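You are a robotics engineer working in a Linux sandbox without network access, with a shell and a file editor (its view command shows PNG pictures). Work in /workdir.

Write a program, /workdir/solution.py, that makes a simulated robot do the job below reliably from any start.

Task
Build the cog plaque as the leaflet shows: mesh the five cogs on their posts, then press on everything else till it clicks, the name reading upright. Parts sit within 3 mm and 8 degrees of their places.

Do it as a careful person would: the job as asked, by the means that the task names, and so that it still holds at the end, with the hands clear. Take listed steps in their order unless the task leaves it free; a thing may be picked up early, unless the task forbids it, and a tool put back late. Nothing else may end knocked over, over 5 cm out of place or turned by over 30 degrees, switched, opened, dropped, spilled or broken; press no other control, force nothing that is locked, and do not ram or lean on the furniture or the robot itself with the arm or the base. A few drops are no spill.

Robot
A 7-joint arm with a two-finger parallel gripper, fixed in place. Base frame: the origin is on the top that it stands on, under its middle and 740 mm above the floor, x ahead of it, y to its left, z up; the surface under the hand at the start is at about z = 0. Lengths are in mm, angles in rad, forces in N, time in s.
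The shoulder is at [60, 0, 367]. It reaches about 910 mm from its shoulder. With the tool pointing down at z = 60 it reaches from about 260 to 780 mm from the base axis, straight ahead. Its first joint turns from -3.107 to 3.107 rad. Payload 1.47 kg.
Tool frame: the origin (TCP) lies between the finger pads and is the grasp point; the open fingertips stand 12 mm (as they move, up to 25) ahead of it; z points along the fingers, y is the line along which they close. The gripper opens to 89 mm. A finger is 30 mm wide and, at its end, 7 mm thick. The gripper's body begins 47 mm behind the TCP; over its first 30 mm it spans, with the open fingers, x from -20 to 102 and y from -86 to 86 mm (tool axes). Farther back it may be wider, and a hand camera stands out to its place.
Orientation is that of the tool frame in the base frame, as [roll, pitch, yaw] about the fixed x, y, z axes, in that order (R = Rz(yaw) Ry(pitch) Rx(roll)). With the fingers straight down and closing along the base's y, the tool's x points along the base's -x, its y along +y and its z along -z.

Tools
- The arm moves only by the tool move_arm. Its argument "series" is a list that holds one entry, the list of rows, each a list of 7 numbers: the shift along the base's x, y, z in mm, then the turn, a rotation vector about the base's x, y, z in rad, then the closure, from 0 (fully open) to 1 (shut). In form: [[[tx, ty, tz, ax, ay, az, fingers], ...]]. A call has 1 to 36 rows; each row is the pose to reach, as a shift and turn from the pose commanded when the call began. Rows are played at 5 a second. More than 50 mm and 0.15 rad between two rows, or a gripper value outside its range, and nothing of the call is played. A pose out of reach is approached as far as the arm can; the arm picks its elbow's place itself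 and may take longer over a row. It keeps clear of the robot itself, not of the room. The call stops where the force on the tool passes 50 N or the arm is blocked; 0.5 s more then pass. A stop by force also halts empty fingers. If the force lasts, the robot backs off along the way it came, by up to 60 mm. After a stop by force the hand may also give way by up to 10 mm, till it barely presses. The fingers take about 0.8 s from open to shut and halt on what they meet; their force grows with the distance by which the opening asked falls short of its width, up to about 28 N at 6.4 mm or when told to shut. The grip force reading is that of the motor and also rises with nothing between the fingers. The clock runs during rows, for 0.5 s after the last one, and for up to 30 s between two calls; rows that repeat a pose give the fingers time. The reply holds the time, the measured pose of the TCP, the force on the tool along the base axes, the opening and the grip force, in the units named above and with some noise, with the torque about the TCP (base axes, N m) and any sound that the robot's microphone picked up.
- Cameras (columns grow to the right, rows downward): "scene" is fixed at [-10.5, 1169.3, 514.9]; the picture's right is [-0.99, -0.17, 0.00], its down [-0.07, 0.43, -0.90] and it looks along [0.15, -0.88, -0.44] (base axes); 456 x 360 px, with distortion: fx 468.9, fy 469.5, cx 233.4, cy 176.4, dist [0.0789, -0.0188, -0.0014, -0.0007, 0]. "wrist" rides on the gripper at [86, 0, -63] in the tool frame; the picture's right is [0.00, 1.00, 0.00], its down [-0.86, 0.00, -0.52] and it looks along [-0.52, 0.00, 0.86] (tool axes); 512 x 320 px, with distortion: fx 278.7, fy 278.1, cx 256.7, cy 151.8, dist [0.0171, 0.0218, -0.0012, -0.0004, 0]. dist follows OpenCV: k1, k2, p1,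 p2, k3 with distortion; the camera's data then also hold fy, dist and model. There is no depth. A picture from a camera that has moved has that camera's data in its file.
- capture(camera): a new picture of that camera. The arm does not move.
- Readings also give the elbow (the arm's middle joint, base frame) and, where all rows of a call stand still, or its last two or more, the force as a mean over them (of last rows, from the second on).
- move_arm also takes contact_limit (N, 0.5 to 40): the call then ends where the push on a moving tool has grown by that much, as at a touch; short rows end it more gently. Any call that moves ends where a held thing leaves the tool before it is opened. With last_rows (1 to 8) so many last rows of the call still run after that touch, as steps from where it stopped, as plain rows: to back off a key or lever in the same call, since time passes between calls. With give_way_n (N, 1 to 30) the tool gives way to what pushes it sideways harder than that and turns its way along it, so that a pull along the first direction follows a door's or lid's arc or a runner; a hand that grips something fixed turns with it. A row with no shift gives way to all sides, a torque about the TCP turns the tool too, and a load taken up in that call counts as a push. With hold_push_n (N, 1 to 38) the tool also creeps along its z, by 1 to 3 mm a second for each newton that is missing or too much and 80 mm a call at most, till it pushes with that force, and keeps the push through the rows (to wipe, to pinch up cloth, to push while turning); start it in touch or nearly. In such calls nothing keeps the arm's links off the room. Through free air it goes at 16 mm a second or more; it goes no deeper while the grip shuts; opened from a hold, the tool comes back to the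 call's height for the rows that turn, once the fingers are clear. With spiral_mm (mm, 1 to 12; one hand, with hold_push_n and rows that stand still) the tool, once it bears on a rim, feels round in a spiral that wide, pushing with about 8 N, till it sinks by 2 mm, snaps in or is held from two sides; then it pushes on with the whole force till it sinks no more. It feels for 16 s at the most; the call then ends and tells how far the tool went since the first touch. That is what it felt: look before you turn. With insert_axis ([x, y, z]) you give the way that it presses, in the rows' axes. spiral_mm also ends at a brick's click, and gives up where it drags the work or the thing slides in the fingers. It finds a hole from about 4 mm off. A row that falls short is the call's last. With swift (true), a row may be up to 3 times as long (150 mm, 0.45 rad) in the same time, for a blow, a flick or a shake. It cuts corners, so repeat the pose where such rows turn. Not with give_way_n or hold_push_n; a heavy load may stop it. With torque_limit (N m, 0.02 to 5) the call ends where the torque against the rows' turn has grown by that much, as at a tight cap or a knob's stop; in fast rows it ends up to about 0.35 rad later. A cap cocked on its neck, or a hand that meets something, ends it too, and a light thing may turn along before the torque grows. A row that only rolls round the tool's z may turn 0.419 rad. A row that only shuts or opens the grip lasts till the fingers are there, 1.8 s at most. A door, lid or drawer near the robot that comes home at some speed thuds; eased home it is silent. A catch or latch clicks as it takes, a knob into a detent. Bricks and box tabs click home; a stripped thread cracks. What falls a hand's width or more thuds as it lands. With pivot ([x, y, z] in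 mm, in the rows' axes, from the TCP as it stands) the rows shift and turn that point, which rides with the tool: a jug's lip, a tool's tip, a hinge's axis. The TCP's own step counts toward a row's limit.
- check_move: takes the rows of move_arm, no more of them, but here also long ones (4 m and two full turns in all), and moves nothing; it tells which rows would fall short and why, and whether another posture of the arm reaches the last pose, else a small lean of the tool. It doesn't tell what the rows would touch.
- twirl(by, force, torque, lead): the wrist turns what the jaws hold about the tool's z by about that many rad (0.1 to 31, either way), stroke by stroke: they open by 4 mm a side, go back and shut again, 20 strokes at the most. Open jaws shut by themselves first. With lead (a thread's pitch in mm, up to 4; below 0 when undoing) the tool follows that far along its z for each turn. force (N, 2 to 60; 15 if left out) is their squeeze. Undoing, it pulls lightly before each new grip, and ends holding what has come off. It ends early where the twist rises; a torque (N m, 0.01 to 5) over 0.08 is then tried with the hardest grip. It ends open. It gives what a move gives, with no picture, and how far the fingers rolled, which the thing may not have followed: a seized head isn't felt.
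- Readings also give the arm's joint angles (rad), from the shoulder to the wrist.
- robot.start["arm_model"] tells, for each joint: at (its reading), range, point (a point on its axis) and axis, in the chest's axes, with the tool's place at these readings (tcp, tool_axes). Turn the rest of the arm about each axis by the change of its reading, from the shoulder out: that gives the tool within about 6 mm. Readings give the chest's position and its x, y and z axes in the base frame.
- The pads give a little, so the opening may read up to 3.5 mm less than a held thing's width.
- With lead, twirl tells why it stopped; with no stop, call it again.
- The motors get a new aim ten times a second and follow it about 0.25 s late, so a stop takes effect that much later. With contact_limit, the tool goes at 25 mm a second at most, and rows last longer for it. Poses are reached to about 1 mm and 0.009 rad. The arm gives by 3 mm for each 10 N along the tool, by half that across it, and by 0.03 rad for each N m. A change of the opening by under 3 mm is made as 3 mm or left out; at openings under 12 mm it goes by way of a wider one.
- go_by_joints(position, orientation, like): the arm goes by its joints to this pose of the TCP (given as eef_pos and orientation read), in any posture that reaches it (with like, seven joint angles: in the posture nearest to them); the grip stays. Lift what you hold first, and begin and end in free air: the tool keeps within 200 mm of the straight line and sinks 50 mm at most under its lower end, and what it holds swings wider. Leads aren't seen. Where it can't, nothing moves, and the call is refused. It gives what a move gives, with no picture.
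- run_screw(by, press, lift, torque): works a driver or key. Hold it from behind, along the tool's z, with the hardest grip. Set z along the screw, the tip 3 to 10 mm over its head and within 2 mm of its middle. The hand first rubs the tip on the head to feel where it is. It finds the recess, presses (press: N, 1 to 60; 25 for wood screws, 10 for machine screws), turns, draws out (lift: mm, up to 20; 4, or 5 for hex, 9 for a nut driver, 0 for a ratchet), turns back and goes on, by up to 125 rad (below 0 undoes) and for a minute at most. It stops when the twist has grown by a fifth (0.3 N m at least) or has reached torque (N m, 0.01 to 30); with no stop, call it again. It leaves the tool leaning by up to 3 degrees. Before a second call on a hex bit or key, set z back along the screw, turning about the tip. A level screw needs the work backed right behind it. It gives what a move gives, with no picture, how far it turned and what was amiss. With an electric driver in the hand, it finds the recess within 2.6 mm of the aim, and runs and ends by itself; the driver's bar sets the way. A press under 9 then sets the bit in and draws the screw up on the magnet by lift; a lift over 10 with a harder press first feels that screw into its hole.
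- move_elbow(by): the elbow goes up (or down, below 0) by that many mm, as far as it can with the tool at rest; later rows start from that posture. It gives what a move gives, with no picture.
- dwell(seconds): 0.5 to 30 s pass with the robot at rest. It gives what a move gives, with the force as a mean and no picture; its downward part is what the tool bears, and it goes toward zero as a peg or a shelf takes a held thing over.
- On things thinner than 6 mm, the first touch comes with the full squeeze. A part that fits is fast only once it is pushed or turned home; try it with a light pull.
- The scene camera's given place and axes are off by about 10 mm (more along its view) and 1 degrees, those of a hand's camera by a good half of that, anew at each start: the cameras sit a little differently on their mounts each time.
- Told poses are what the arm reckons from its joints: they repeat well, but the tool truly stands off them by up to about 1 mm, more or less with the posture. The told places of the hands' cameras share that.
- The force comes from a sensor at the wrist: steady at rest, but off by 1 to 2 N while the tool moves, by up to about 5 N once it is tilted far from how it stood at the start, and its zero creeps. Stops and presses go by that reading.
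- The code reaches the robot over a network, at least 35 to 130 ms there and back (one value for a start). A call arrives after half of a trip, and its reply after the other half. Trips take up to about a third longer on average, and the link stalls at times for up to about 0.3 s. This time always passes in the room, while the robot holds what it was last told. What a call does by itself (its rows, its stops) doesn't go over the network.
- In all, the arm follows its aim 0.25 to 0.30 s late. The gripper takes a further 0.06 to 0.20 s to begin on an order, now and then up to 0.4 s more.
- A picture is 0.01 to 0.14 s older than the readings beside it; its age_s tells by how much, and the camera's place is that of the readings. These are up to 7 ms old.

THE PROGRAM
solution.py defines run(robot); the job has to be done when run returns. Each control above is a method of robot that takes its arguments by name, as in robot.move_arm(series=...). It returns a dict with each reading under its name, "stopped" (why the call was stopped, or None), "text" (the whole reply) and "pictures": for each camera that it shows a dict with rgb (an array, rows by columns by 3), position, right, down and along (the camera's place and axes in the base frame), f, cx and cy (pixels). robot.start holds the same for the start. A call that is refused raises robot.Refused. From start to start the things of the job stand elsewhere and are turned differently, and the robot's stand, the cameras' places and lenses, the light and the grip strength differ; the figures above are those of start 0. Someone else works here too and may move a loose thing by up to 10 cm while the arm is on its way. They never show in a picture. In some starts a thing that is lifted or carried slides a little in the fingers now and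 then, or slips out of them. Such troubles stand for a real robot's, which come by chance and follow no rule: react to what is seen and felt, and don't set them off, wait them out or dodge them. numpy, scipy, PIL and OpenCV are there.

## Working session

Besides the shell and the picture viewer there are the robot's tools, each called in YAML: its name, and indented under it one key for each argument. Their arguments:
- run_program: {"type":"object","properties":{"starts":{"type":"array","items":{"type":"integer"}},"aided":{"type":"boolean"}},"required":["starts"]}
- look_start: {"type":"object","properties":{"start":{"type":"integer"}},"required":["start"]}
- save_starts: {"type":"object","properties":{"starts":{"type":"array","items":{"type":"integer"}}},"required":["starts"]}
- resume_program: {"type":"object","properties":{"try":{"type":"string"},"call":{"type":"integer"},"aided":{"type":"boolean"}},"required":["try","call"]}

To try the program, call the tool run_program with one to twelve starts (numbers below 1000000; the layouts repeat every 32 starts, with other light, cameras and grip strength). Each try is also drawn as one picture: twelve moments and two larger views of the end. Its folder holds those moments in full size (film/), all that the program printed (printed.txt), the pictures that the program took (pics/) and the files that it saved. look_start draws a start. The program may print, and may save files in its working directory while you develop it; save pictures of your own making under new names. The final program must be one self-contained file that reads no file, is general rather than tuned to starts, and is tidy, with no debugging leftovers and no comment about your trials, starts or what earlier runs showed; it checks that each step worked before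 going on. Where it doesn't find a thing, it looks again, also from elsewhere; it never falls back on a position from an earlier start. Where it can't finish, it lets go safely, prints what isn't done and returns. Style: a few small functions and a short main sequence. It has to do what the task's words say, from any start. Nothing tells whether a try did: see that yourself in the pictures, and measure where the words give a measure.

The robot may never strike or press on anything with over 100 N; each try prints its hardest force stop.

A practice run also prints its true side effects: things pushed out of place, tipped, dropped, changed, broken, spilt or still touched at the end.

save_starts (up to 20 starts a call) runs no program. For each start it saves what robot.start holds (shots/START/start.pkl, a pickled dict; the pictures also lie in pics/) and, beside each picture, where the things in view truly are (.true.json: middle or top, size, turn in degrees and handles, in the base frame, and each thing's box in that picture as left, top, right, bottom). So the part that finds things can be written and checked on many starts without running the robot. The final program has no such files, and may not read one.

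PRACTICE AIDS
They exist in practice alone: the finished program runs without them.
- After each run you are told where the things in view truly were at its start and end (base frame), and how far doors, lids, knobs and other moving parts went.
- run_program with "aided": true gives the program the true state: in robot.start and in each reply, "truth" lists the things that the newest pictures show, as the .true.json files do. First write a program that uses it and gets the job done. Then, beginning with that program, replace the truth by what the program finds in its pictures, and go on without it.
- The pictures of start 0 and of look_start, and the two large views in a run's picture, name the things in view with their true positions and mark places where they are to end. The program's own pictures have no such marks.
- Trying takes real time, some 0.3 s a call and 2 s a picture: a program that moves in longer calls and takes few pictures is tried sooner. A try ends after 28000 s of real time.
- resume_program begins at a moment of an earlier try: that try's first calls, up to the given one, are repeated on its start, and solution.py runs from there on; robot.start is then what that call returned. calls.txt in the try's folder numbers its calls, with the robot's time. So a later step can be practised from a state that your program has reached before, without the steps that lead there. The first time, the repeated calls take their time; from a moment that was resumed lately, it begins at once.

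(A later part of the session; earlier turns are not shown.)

```bash
cd /workdir && cp solution.py dev/final_035.py && sed -n 1,620p solution.py
```

```text
"""Build the cog plaque: five meshed cogs, crank knob, rose caps, pearl pins, dial and name plate.

Lengths are in mm. A pose is a 4x4 matrix. The plaque's frame has its origin in the middle of its
face, x to the reader's right and y towards the leaflet. A part's frame has its origin in the middle
of its foot and z along its axis.
"""
from contextlib import suppress
from copy import copy
from dataclasses import dataclass, replace
from functools import cache
from itertools import product

import cv2
import numpy as np
from scipy import ndimage
from scipy.linalg import block_diag
from scipy.optimize import least_squares
from scipy.spatial.transform import Rotation

X, Y, Z = np.eye(3)
rad = np.radians


class Trouble(Exception):
    """A step did not work out."""


MISHAPS = (Trouble, ValueError, cv2.error)      # the last two: a picture from which nothing can be measured


# ---------------------------------------------------------------- poses

def pose(at=(0, 0, 0), turn=(0, 0, 0)):
    """The pose with this origin and this rotation vector."""
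    T = np.eye(4)
    T[:3, :3] = cv2.Rodrigues(np.array(turn, float))[0]
    T[:3, 3] = at
    return T


def inv(T):
    return np.linalg.inv(T)


def apply(T, points):
    return np.asarray(points, float) @ T[:3, :3].T + T[:3, 3]


def turn_of(T):
    return Rotation.from_matrix(T[..., :3, :3]).as_rotvec()


def yaw_of(T):
    return np.arctan2(T[1, 0], T[0, 0])


def tilt_of(T):
    return np.arccos(np.clip(T[2, 2], -1, 1))


def shifted(T, by):
    """The pose moved along the base's axes."""
    return pose(by) @ T


def heading(angle):
    angle = np.asarray(angle, float)
    return np.stack([np.cos(angle), np.sin(angle), 0 * angle], -1)


def unit(v):
    return v / np.maximum(np.linalg.norm(v, axis=-1, keepdims=True), 1e-9)


def wrap(angle, period=2 * np.pi):
    return (angle + period / 2) % period - period / 2


def hand_pose(at, yaw, tilt=0.0):
    """Fingers down, the camera's side facing yaw; a tilt above 0 raises the camera's side."""
    return pose(at, Z * yaw) @ np.diag([1.0, -1, -1, 1]) @ pose(turn=Y * tilt)


# ---------------------------------------------------------------- pictures

class Shot:
    """One picture and the camera that took it. mount is the correction of the camera's told pose."""

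    def __init__(self, picture, mount=np.eye(4)):
        self.rgb = np.asarray(picture["rgb"]).astype(np.float32)
        axes = np.array([picture["right"], picture["down"], picture["along"]], float).T
        self.told = pose(picture["position"], Rotation.from_matrix(axes).as_rotvec())
        self.focal = np.array([picture["f"], picture.get("fy", picture["f"])])
        self.middle = np.array([picture["cx"], picture["cy"]])
        self.dist = np.array(picture.get("dist", np.zeros(5)), float)
        self.size = np.array(self.rgb.shape[1::-1])
        self.hidden, self.layers = np.zeros(self.rgb.shape[:2], np.uint8), {}
        self.remount(mount)

    def remount(self, mount):
        self.pose = self.told @ mount
        self.eye = self.pose[:3, 3]

    def project(self, points):
        c = (np.asarray(points, float) - self.eye) @ self.pose[:3, :3]
        ideal = c[..., :2] / np.maximum(c[..., 2:], 1.0)
        x, y = np.clip(ideal[..., 0], -1.05, 1.05), np.clip(ideal[..., 1], -0.75, 0.75)
        k1, k2, p1, p2, k3 = self.dist
        r = x * x + y * y
        gain = r * (k1 + r * (k2 + r * k3))
        bend = np.stack([x * gain + 2 * p1 * x * y + p2 * (r + 2 * x * x), y * gain + 2 * p2 * x * y + p1 * (r + 2 * y * y)], -1)
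        return (ideal + bend) * self.focal + self.middle

    def sees(self, pixels, border=2):
        inside = ((pixels >= border) & (pixels <= self.size - 1 - border)).all(-1)
        at = np.clip(np.round(pixels), 0, self.size - 1).astype(int)
        return inside & (self.hidden[at[..., 1], at[..., 0]] == 0)

    def flatten(self, plane, half, step):
        """The picture as a map of a pose's xy plane (rows along y), and where that map is valid."""
        xs, ys = (np.arange(-round(h / step), round(h / step) + 1) * step for h in half)
        pixels = self.project(apply(plane, np.stack(np.broadcast_arrays(xs, ys[:, None], 0.0), -1)))
        return sample(self.rgb, pixels), self.sees(pixels)

    def grain(self, point):
        """The size of a pixel at this point."""
        return np.linalg.norm(point - self.eye) / self.focal[0]


def sample(image, pixels):
    return cv2.remap(image, pixels.astype(np.float32), None, cv2.INTER_LINEAR, borderMode=cv2.BORDER_REPLICATE)


def blur(image, sigma):
    return cv2.GaussianBlur(image, (0, 0), sigma)


def peak(score):
    """The highest value of a map and its column and row, to a fraction of a cell."""
    _, best, _, (u, v) = cv2.minMaxLoc(score)
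    at = np.array([u, v], float)
    if 0 < u < score.shape[1] - 1 and 0 < v < score.shape[0] - 1:
        for k, (low, high) in enumerate([score[v, [u - 1, u + 1]], score[[v - 1, v + 1], u]]):
            at[k] += 0.5 * (high - low) / max(2 * best - low - high, 1e-9)
    return best, at


# ---------------------------------------------------------------- the plaque

PLAQUE_HALF = (130, 85)
PLAQUE_TOP = 20.0
PAPER = np.array([1.03, 1, 0.84])
HOLES = [(-116, -70), (-116, 70), (116, 70), (116, -70)]
DIAL_AT, NAME_AT = (64.2, -52), (-14, -56)
MARKS = ([(x, y, 9) for x, y in HOLES] + [(x, y, 11) for x in (-97, 97) for y in (-72, 72)]
         + [(x, 66, 14) for x in (-66, -30, 6, 42, 72)] + [(*DIAL_AT, 22)]
         + [(x, y, 8) for x in (-41, 13) for y in (-45, -69)])


def draw_plaque(step=0.125, half=(160, 115)):
    """The red channel of the bare plaque on its mat, seen from above."""
    x = np.arange(-half[0], half[0] + step / 2, step, dtype=np.float32)[None, :]
    y = np.arange(-half[1], half[1] + step / 2, step, dtype=np.float32)[:, None]
    face = np.where((abs(x) < PLAQUE_HALF[0]) & (abs(y) < PLAQUE_HALF[1]), 72, 100).astype(np.float32)
    face[(abs(x) < 102.5) & (abs(y) < 78.5)] = 220
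    frame = np.maximum(abs(x) - 100.05, abs(y) - 76.05)
    face[(abs(wrap(x, 12)) / 5.6 + abs(wrap(y - 55, 16)) / 8 < 1) & (y > 47) & (frame < 0)] = 150
    face[abs(frame) < 0.75] = 120
    u, v = abs(x - NAME_AT[0]) - 27, abs(y - NAME_AT[1]) - 11
    face[abs(np.hypot(np.maximum(u, 0), np.maximum(v, 0)) - 2.9) < 0.3] = 130
    face[abs(np.hypot(x - DIAL_AT[0], y - DIAL_AT[1]) - 18.8) < 0.3] = 130
    face[np.hypot(abs(x) - HOLES[2][0], abs(y) - HOLES[2][1]) < 2.75] = 15
    return blur(face, 1.5)[::4, ::4]


FACE, FACE_STEP = draw_plaque(), 0.5


def detail(red, sigma):
    """An image without its slow changes of light."""
    level = np.log(red + 25)
    return blur(level, sigma / 4) - blur(level, sigma)


def find_plaque(shot, around, half, step, yaws=rad(np.arange(0, 360, 3))):
    """The pose at which the plaque fits a picture best, and how well, from -1 to 1."""
    plane = pose(around)
    rgb, valid = shot.flatten(plane, (half, half), step)
    level = np.log(rgb[..., 0] + 25)
    seen = np.where(valid, level, np.median(level)) + np.random.default_rng(0).normal(0, 0.05, level.shape)
    model = blur(np.log(FACE + 25), 0.6 * step / FACE_STEP)
    n = round(170 / step)
    cells = np.stack(np.broadcast_arrays(np.arange(-n, n + 1), np.arange(-n, n + 1)[:, None], 0), -1)
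    best = (-1, None)
    for yaw in yaws:
        local = apply(pose(turn=-Z * yaw), cells * step)[..., :2]
        pattern = sample(model, local / FACE_STEP + np.array(FACE.shape[::-1]) // 2)
        inside = (abs(local) < np.add(PLAQUE_HALF, 12)).all(-1)
        pattern = (pattern - pattern[inside].mean()) * inside
        window = inside.astype(np.float32)
        match, total, power = (cv2.matchTemplate(image.astype(np.float32), kernel, cv2.TM_CCORR)
                               for image, kernel in ((seen, pattern), (seen - 5, window), ((seen - 5) ** 2, window)))
        spread = np.sqrt(np.maximum(power - total ** 2 / window.sum(), 1) * (pattern ** 2).sum())
        score, at = peak((match / spread).astype(np.float32))
        if score > best[0]:
            best = (score, plane @ pose([*((at + n - round(half / step)) * step), 0], Z * yaw))
    return best[1], best[0]


def find_marks(shot, plaque, reach):
    """The printed marks and holes that a picture shows: their places on the plaque and their pixels."""
    middle = np.array(FACE.shape[::-1]) // 2
    rgb, valid = shot.flatten(plaque, middle * FACE_STEP, FACE_STEP)
    seen = detail(rgb[..., 0], 5)
    places, pixels = [], []
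    for x, y, half in MARKS:
        u, v = middle + np.round(np.array([x, y]) / FACE_STEP).astype(int)
        n, m = round(half / FACE_STEP), round((half + reach) / FACE_STEP)
        if not valid[v - n - 4:v + n + 5, u - n - 4:u + n + 5].all():
            continue
        place = np.array([*((np.array([u, v]) - middle) * FACE_STEP), 0])
        soft = 0.7 * shot.grain(apply(plaque, place)) / FACE_STEP
        pattern = detail(blur(FACE[v - n - 16:v + n + 17, u - n - 16:u + n + 17], soft), 5)[16:-16, 16:-16]
        score, at = peak(cv2.matchTemplate(seen[v - m:v + m + 1, u - m:u + m + 1], pattern, cv2.TM_CCOEFF_NORMED))
        if score > 0.68 and abs(at - (m - n)).max() < m - n:
            places.append(place)
            pixels.append(shot.project(apply(plaque, place + [*((at - (m - n)) * FACE_STEP), 0])))
    return np.reshape(places, (-1, 3)), np.reshape(pixels, (-1, 2))


def tempered(errors, scale):
    """Errors as a fit should weigh them: those far beyond the scale count less."""
    return np.sign(errors) * scale * np.sqrt(np.log1p((errors / scale) ** 2))


def fit_plaque(shot, plaque, reaches=(4, 2)):
    """The plaque's pose as this picture shows it, or None if too few of its marks agree."""
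    for reach in reaches:
        places, pixels = find_marks(shot, plaque, reach)
        if len(places) < 3:
            return None

        def moved(v):
            return plaque @ pose(v[:3], Z * v[3] / 100)

        fit = least_squares(lambda v: np.r_[(shot.project(apply(moved(v), places)) - pixels).ravel(), v[2:] * 0.15],
                            np.zeros(4), loss="cauchy", f_scale=0.5)
        plaque = moved(fit.x)
    agreeing = np.linalg.norm(fit.fun[:-2].reshape(-1, 2), axis=1) < 1.2
    return plaque if agreeing.sum() >= max(3, 0.6 * len(agreeing)) else None


def refind_plaque(shot, plaque):
    """The plaque's pose, where it may be a few centimetres and degrees off the given one; None if it is not seen."""
    yaws = yaw_of(plaque) + rad(np.arange(-4, 5, 2))
    tries = [find_plaque(shot, plaque[:3, 3] + Z * up, 210, 1.5, yaws) for up in (-14, -7, 0, 7, 14)]
    return fit_plaque(shot, max(tries, key=lambda found: found[1])[0], (5, 4, 2))


def adjust(shots, marks, plaque):
    """The camera's mount and the plaque's pose that agree best with the marks found in some pictures."""
    def unpack(v):
        return pose(v[:3], v[3:6] / 100), plaque @ pose(v[6:9], Z * v[9] / 100)

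    def misfit(v, scale):
        mount, where = unpack(v)
        for shot in shots:
            shot.remount(mount)
        errors = [(shot.project(apply(where, places)) - pixels).ravel() for shot, (places, pixels) in zip(shots, marks)]
        return np.r_[tempered(np.concatenate(errors), scale), v[:3] * 0.06, v[3:6] * 0.4, (where[2, 3] - PLAQUE_TOP) * 6]

    best = np.zeros(10)
    for scale in (20, 3, 0.7):
        best = least_squares(misfit, best, args=[scale]).x
    return unpack(best)


def calibrate(shots, plaque):
    """The hand camera's mount and the plaque's pose, from pictures of the plaque taken from several sides."""
    mount, used, marks = np.eye(4), [], []
    for shot in shots:
        shot.remount(mount)
        seen = refind_plaque(shot, plaque)
        if seen is not None:
            used, marks = used + [shot], marks + [find_marks(shot, seen, 3)]
            mount, plaque = adjust(used, marks, plaque)
    for reach in (4, 2):
        for shot in shots:
            shot.remount(mount)
        marks = [find_marks(shot, plaque, reach) for shot in shots]
        if sum(len(places) >= 6 for places, _ in marks) < len(shots) - 2:
            raise Trouble("the plaque's print is not seen well enough")
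        mount, plaque = adjust(shots, marks, plaque)
    return mount, plaque


# ---------------------------------------------------------------- obstacles

class Block:
    """A box from z = low to high in a pose; with a radius its upright edges are rounded, up to a cylinder."""

    def __init__(self, T, half, low, high, radius=0.0, margin=0.0):
        self.pose = T @ pose(Z * (low + high) / 2)
        self.half, self.radius, self.margin = np.array([*half, (high - low) / 2]), radius, margin

    def distance(self, points):
        q = abs((points - self.pose[:3, 3]) @ self.pose[:3, :3]) - self.half
        flat = np.hypot(np.maximum(q[..., 0], 0), np.maximum(q[..., 1], 0)) + np.minimum(q[..., :2].max(-1), 0) - self.radius
        return np.hypot(np.maximum(flat, 0), np.maximum(q[..., 2], 0)) + np.minimum(np.maximum(flat, q[..., 2]), 0)

    def slim(self):
        """The block with hardly any margin."""
        block = copy(self)
        block.margin = min(self.margin, 1)
        return block

    def skin(self):
        """Points that span the block."""
        steps = [np.linspace(-h, h, int(h / 15) + 2) for h in self.half]
        corners = np.stack(np.meshgrid(*steps), -1).reshape(-1, 1, 3)
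        points = (corners + self.radius * heading(np.arange(16) * np.pi / 8)).reshape(-1, 3)
        return apply(self.pose, np.unique(points.round(3), axis=0))


def rod(T, radius, low, high, margin=0.0):
    return Block(T, (0, 0), low, high, radius, margin)


def rooms(balls, blocks):
    """The room, up to 30 mm, that each block leaves to each set of balls (x, y, z, radius)."""
    room = np.full((len(blocks),) + balls.shape[:-2], 30.0)
    middle = balls[..., :3].mean(tuple(range(balls.ndim - 2)))
    spread = (np.linalg.norm(balls[..., :3] - middle, axis=-1) + balls[..., 3]).reshape(-1, len(middle)).max(0)
    for k, block in enumerate(blocks):
        near = balls[..., block.distance(middle) < spread + block.margin + 30, :]
        room[k] = (block.distance(near[..., :3]) - near[..., 3] - block.margin).min(-1, initial=30)
    return room


def clearance(balls, blocks):
    return rooms(balls, blocks).min(0, initial=30)


def carried(poses, balls):
    """A set of balls at each of several poses."""
    poses = np.asarray(poses)
    centres = balls[:, :3] @ poses[..., :3, :3].swapaxes(-1, -2) + poses[..., None, :3, 3]
    return np.concatenate([centres, np.broadcast_to(balls[:, 3:], centres.shape[:-1] + (1,))], -1)


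def hide(shot, hulls, grow=1):
    """Mark as hidden the pixels that some sets of points span, and so many pixels around them."""
    for points in hulls:
        points = points[(points - shot.eye) @ shot.pose[:3, 2] > 15]
        if len(points) > 2:
            outline = cv2.convexHull(np.round(shot.project(points)).astype(np.int32))
            cv2.fillConvexPoly(shot.hidden, outline, 1)
            cv2.polylines(shot.hidden, [outline], True, 1, 2 * grow + 1)


COLUMN = rod(pose([60, 0, 0]), 52, 100, 420, 5)
STAND = [rod(pose(), 123, 0, 72, 5), Block(pose([0, 44, 0]), (139, 175), 72, 104, margin=5), COLUMN,
         rod(pose([-90, 180, 0]), 32, 100, 1200, 10)]
MAT_HALF, MAT_TOP = (380, 130), 6.0
RAIL_AT, RAIL_TOP = 345, 18.0
SHEET_HALF, SHEET_LEAN = (210, 149), rad(63)
RIB_AT, PLATE_HALF = 135, (210, 102)        # the leaflet leans on two ribs, which stand on a plate
SHEET_PICTURES = [(0.55, [(-178, 0), (-73, -17), (-89, -78), (-197, -59)]),
                  (0.15, [(-45, 19), (61, 1), (46, -60), (-61, -40)]),
                  (0.05, [(74, 15), (197, 15), (197, -67), (74, -67)])]


def sheet_pose(mat, x, y, yaw=0.0):
    """The middle of the leaflet's sheet, when the middle of its foot stands at this place by the mat."""
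    return mat @ pose([x, y, 0], Z * yaw) @ pose(turn=X * SHEET_LEAN) @ pose([0, SHEET_HALF[1], 0])


def find_sheet(shot, mat, step=2.5):
    """The leaflet's pose, from the three dark pictures in its lower row, and how well they fit."""
    pattern = np.ones((45, 169), np.float32)
    for shade, corners in SHEET_PICTURES:
        cv2.fillConvexPoly(pattern, np.round(np.add(corners, (210, 85)) / step).astype(np.int32), shade)
    pattern = blur(pattern, 1.2)
    best = (-1, None)
    for foot in range(135, 211, 5):
        for yaw in rad(np.arange(-12, 13, 2)):
            middle = sheet_pose(mat, 0, foot, yaw)
            rgb, valid = shot.flatten(middle @ pose([0, -87, 0]), (330, 55), step)
            level = np.log(rgb.mean(2) + 25)
            seen = np.where(valid, level, np.median(level)).astype(np.float32)
            score, at = peak(cv2.matchTemplate(seen, pattern, cv2.TM_CCOEFF_NORMED))
            if score > best[0]:
                best = (score, middle @ pose(X * (at[0] * step - 120)))
    return best[1], best[0]


# ---------------------------------------------------------------- the parts

class Shape:
    """A solid, given by rings from foot to top: (radius or radii round the axis, z, whether the next band is coloured)."""

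    def __init__(self, rings, count=48):
        rows = []
        for (r0, z0, paint), (r1, z1, _) in zip(rings, rings[1:]):
            steps = max(1, int((z1 - z0) / 1.5))
            rows += [(r0 + (r1 - r0) * k / steps + np.zeros(count), z0 + (z1 - z0) * k / steps, paint) for k in range(steps)]
        self.radii = np.array([row[0] for row in rows] + [np.zeros(count)]) + 0.01
        self.levels = np.array([row[1] for row in rows] + [rings[-1][1]]) + np.arange(len(self.radii)) * 1e-4
        self.middle = Z * self.levels[-1] / 2
        grid = self.radii[..., None] * heading(np.arange(count) * 2 * np.pi / count) + self.levels[:, None, None] * Z
        self.points = grid.reshape(-1, 3)
        self.size = np.linalg.norm(self.points - self.middle, axis=1).max()
        foot = grid[np.argmax(self.radii[:, 0] * (self.levels < 0.1)), ::count // 48]
        self.skin = np.vstack([self.points[::1 + count // 100], *(foot * share for share in np.linspace(0, 1, int(self.size)))])
        after = np.roll(grid, -1, 1)
        self.normals = unit(np.cross(after[1:] - grid[:-1], grid[1:] - after[:-1])).reshape(-1, 3)
        self.centres = ((grid[:-1] + grid[1:] + after[:-1] + after[1:]) / 4).reshape(-1, 3)
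        self.paint = np.repeat([row[2] for row in rows], count)
        faces = np.arange(len(self.paint)).reshape(-1, count)
        self.starts = np.vstack([*grid[1:-1], *grid[:-1]])
        self.ends = np.vstack([*after[1:-1], *grid[1:]])
        self.faces = np.array([np.r_[faces[:-1].ravel(), np.roll(faces, 1, 1).ravel()], np.r_[faces[1:].ravel(), faces.ravel()]])
        a, b = self.faces
        self.sharp = (self.paint[a] != self.paint[b]) | ((self.normals[a] * self.normals[b]).sum(1) < 0.5) & (b - a == count)

    def contains(self, points):
        count = self.radii.shape[1]
        row = np.interp(points[..., 2], self.levels, np.arange(len(self.levels)))
        column = np.arctan2(points[..., 1], points[..., 0]) * count / (2 * np.pi) % count
        radius = ndimage.map_coordinates(np.c_[self.radii, self.radii[:, 0]], [row, column], order=1)
        return np.hypot(points[..., 0], points[..., 1]) < radius - 0.02

    def edges(self, eye, spacing):
        """Evenly spread points on the edges seen from the eye; the way across each; the drop of colour that way;
        and whether the background lies there."""
        front = ((eye - self.centres) * self.normals).sum(1) > 0
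        first, second = front[self.faces]
        chosen = np.flatnonzero((first != second) | self.sharp & first & second)
        lengths = np.cumsum(np.linalg.norm(np.cross(self.ends[chosen] - self.starts[chosen], unit(eye)), axis=1))
        share = np.interp(np.arange(spacing / 2, lengths[-1], spacing), np.r_[0, lengths], np.arange(len(chosen) + 1))
        chosen = chosen[share.astype(int)]
        along = self.ends[chosen] - self.starts[chosen]
        points = self.starts[chosen] + along * (share % 1)[:, None]
        a, b = self.faces[:, chosen]
        outline = front[a] != front[b]
        sight, out = unit(eye - points), unit(self.normals[a] + self.normals[b])
        across = unit(np.cross(along, sight))
        across *= np.sign((across * np.where(outline[:, None], out, self.centres[b] - self.centres[a])).sum(1))[:, None]
        depths = np.linspace(-1, 1, 32) * abs(np.linspace(-1, 1, 32)) * 1.6 * self.size
        hits = self.contains((points + 0.5 * np.where(outline[:, None], across, out))[:, None] + sight[:, None] * depths[:, None])
        free = outline & ~hits.any(1)
        step = np.where(outline, self.paint[np.where(front[a], a, b)] * free, self.paint[a] - self.paint[b])
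        seen = ~hits[:, depths > 0.7].any(1)
        return points[seen], across[seen], step[seen], free[seen]


@dataclass(eq=False)
class Kind:
    """A kind of part."""
    name: str
    shape: Shape
    colour: tuple
    least: float            # the agreement with a picture from which it counts as seen
    slices: list            # its bulk, as (radius or half sides, from z, to z)
    band: tuple             # where the pads hold it: (width, from z, to z)
    free: float             # how much of its foot the fingers must leave free
    rests: tuple = (0,)     # the tilts at which it can lie, in degrees
    count: int = 1
    teeth: int = 0
    post: tuple = None

    def blocks(self, T, margin=0.0):
        peg = [rod(T @ pose(X * CRANK), 2.5, 5, CRANK_TOP, margin)] if self is BRASS else []
        return peg + [Block(T, size, low, high, margin=margin) if np.ndim(size) else rod(T, size, low, high, margin)
                      for size, low, high in self.slices]

    def balls(self):
        points = np.vstack([block.skin() for block in self.blocks(np.eye(4))])
        return np.c_[points, np.zeros(len(points))]


@dataclass(eq=False)
class Part:
    kind: Kind
    pose: np.ndarray
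    setbacks: int = 0
    misses: tuple = ()      # the tool poses at which the fingers did not get round it

    @property
    def middle(self):
        return apply(self.pose, self.kind.shape.middle)

    def covers(self, point, margin):
        return min(block.distance(point) for block in self.kind.blocks(self.pose)) < margin


def cog(name, teeth, tip, post, colour, least=0.33):
    count = 24 * teeth
    off = abs(wrap(np.arange(count) * 2 * np.pi / count, 2 * np.pi / teeth))
    rim = np.interp(off, [0.5 / tip, 1.7 / (tip - 3), 2.2 / (tip - 6.3)], [tip, tip - 3, tip - 6.3])
    shape = Shape([(0, 0, 0), (3.1, 0, 1), (rim, 0, 1), (rim, 5, 1), (7.9, 5, 1), (7.9, 17, 1), (3.1, 17, 0), (0, 17, 0)], count)
    return Kind(name + " cog", shape, colour, least, [(tip, 0, 6), (8, 6, 17)], (16, 7, 17), 7.5, teeth=teeth, post=post)


def oblong(x, y, count=160):
    return 1 / abs(heading(np.arange(count) * 2 * np.pi / count)[:, :2] / (x, y)).max(1)


# Colours: hue and its tolerance in degrees, and the least and the greatest depth of colour.
GOLD, COPPER, TEAL, GREY = (-71, 16, 0.55, 9), (-39, 15, 0.33, 9), (181, 30, 0.35, 9), None
PINK, RED, PURPLE = (3, 22, 0.24, 0.75), (1, 16, 0.6, 9), (55, 30, 0.16, 9)
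BRASS = cog("brass", 22, 35.5, (-67.5, 8.5), GOLD)
COGS = [BRASS, cog("steel", 10, 17.5, (-24.6, 33), GREY), cog("copper", 17, 28, (6.8, 5), COPPER),
        cog("teal", 12, 20.5, (42.3, 31.8), TEAL), cog("iron", 15, 25, (77.6, 9.3), GREY, 0.25)]
KNOB = Kind("crank knob", Shape([(0, 0, 0), (3, 0, 1), (6, 0, 1), (6, 8, 1), (4.6, 12.5, 1), (4.6, 20, 1), (6.6, 26, 1),
                                 (6.6, 33.5, 1), (5, 36, 1), (0, 36, 1)]),
            RED, 0.45, [(6.5, 0, 36)], (13, 26, 34), 16, rests=(90, 0))
CAP = Kind("rose cap", Shape([(0, 0, 0), (3.5, 0, 1), (9.3, 0, 1), (9.3, 9, 1), (8, 9.3, 1), (8, 11.5, 1), (10.8, 13.5, 1),
                              (9.3, 16, 1), (5.5, 18.3, 1), (0, 19, 1)]),
           PINK, 0.42, [(9.5, 0, 12), (11.5, 12, 19)], (22, 10, 18), 4, rests=(0, 84, 180), count=5)
PIN = Kind("pearl pin", Shape([(0, 0, 1), (2.3, 0, 1), (2.3, 8, 1), (7.5, 8, 1), (7.5, 17.5, 1), (7.2, 17.5, 0), (6.5, 20.3, 0),
                               (4.8, 22.4, 0), (2.5, 23.6, 0), (0, 24, 0)]),
           GOLD, 0.33, [(2.3, 0, 8), (7.5, 8, 24)], (15, 8, 17.5), 7, rests=(91, 121, 0, 180), count=4)
DIAL = Kind("dial", Shape([(0, 0, 0), (2.5, 0, 1), (17, 0, 1), (17, 10, 1), (15, 10, 0), (0, 10, 0)]),
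            GOLD, 0.36, [(17, 0, 10)], (34, 2, 10), 2.5)
NAME = Kind("name plate", Shape([(0, 0, 1), (oblong(28, 12), 0, 1), (oblong(28, 12), 10, 1), (oblong(26.3, 10.4), 10, 0),
                                 (oblong(24.9, 9), 10, 1), (0, 10, 1)], 160),
            PURPLE, 0.3, [((28, 12), 0, 10)], (24, 2, 10), 2.5)
KINDS = [KNOB, CAP, NAME] + [COGS[k] for k in (3, 2, 0)] + [DIAL, PIN, COGS[4], COGS[1]]
COG_SEAT, CAP_SEAT, POST_TOP, PEG_TOP = 5.0, 22.0, 29.0, 6.0     # heights over the plaque
CRANK, CRANK_TOP, PIN_SHANK = 24.0, 13.0, 8.0
KNOB_ON_BRASS = pose([CRANK, 0, 6])
PEGS = [DIAL_AT, (-32, -56), (4, -56)]


# ---------------------------------------------------------------- seeing parts

def ramp(value, width):
    return np.clip(0.5 + value / width, 0, 1)


def likeness(rgb, colour):
    """How much each pixel has a colour, from 0 to 1."""
    level = np.log(blur(rgb, 0.7) + 8)
    red, blue = level[..., 0] - level[..., 1], level[..., 2] - level[..., 1]
    depth = np.hypot(red, blue)
    if colour is GREY:
        return blur(ramp(red + 1.3 * blue + 0.08, 0.36) * ramp(0.27 - depth, 0.1) * ramp(rgb.mean(2) - 15, 16), 0.8)
    hue, tolerance, least, most = colour
    off = np.degrees(abs(wrap(np.arctan2(blue, red) - rad(hue))))
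    return ramp(tolerance - off, 12) * ramp(depth - least, 0.5 * least) * ramp(most - depth, 0.3)


def layers(shot, kind):
    """A picture's brightness in three colours, and its likeness to a kind's colour."""
    if kind.colour not in shot.layers:
        both = np.dstack([np.sqrt(blur(shot.rgb, 0.7) + 6), likeness(shot.rgb, kind.colour)])
        shot.layers[kind.colour] = both.astype(np.float32)
    return shot.layers[kind.colour]


class Outline:
    """The edges that a part at a pose has in a picture."""

    def __init__(self, kind, shot, T):
        points, across, step, free = kind.shape.edges(apply(inv(T), shot.eye), kind.shape.size / 18)
        points, across = apply(T, points), across @ T[:3, :3].T
        pixels = shot.project(points)
        shift = shot.project(points + across) - pixels
        seen = shot.sees(pixels)
        self.share, self.image = seen.mean(), layers(shot, kind)
        self.points, self.pixels, self.step, self.free = points[seen], pixels[seen], step[seen, None], free[seen]
        self.ways, self.across = unit(shift[seen]), across[seen] * np.linalg.norm(shift[seen], axis=1)[:, None]

    def beside(self, offsets):
        return sample(self.image, self.pixels[:, None] + self.ways[:, None] * offsets[:, None])

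    def evidence(self, offsets):
        """How like each edge the picture is, so many pixels across it."""
        drop = self.beside(offsets - 0.9) - self.beside(offsets + 0.9)
        strength = np.linalg.norm(drop[..., :3], axis=2)
        return strength / (strength + 1.5) + 0.8 * self.step * drop[..., 3]


def agreement(kind, shots, T):
    """How well some pictures show a part at a pose: edges in their places and not beside them, its colour not around it."""
    scores = np.zeros(len(shots))
    for k, shot in enumerate(shots):
        edges = Outline(kind, shot, T)
        if edges.share > 0.1:
            like = edges.evidence(np.array([0, -3.0, 3.0]))
            spill = edges.beside(np.array([2.0, 3.5]) / shot.grain(T[:3, 3]))[..., 3].mean(1) * edges.free * (kind.colour is not GREY)
            scores[k] = (like[:, 0] - 0.5 * like[:, 1:].mean(1) - 0.6 * spill).mean() * min(1, edges.share / 0.6)
    return scores.mean()


def refine(kind, shots, guess, spread, reach=4.0, axes=np.eye(6)):
    """The pose near a guess at which a part's edges meet those in some pictures.

    spread tells how far off the guess may be, along and about the given axes; reach how far to look for edges.
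    """
    centre = pose(kind.shape.middle)
    prior = axes @ np.diag(1 / np.square(spread)) @ axes.T
    home = T = guess @ centre
    for width in np.r_[np.geomspace(reach, 0.7, 7), 0.5, 0.5]:
        normal, pull = prior.copy(), prior @ np.r_[home[:3, 3] - T[:3, 3], turn_of(home @ inv(T))]
        for shot in shots:
            edges = Outline(kind, shot, T @ inv(centre))
            if edges.share > 0.1:
                window = max(width / shot.grain(T[:3, 3]), 1.0)
                offsets = np.linspace(-2.2, 2.2, 2 * int(3 * window) + 5) * window
                belief = np.exp(7 * edges.evidence(offsets) - 0.5 * (offsets / window) ** 2)
                belief /= belief.sum(1, keepdims=True)
                mean = belief @ offsets
                weight = 0.15 / (belief @ offsets ** 2 - 0.75 * mean ** 2 + 0.2)
                J = np.c_[edges.across, np.cross(edges.points - T[:3, 3], edges.across)]
                normal += J.T @ (J * weight[:, None])
                pull += J.T @ (weight * mean * 1.3)
        move = np.linalg.solve(normal, pull)
        T = pose(T[:3, 3] + move[:3], move[3:]) @ pose(-T[:3, 3]) @ T
```

```bash
cd /workdir && python3 dev/fin.py 035; ls runs | tail -5; cat dev/fin.py
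```

```text
035_start141
035_start142
035_start143
035_start185
035_start194
import cv2,glob,sys,numpy as np
ims=[]
for d in sorted(glob.glob(f'/workdir/runs/{sys.argv[1]}_*'),key=lambda d:int(d.split('start')[1])):
    im=cv2.imread(d+'/final.png')
    im=np.zeros((320,512,3),np.uint8) if im is None else im
    im=np.ascontiguousarray(im[10:290,40:472]); cv2.putText(im,d.split('/')[-1],(4,14),0,.5,(0,255,255)); ims.append(im)
while len(ims)%4: ims.append(ims[0]*0)
cv2.imwrite('/workdir/pics/fin.png',np.vstack([np.hstack(ims[i:i+4]) for i in range(0,len(ims),4)]))
```

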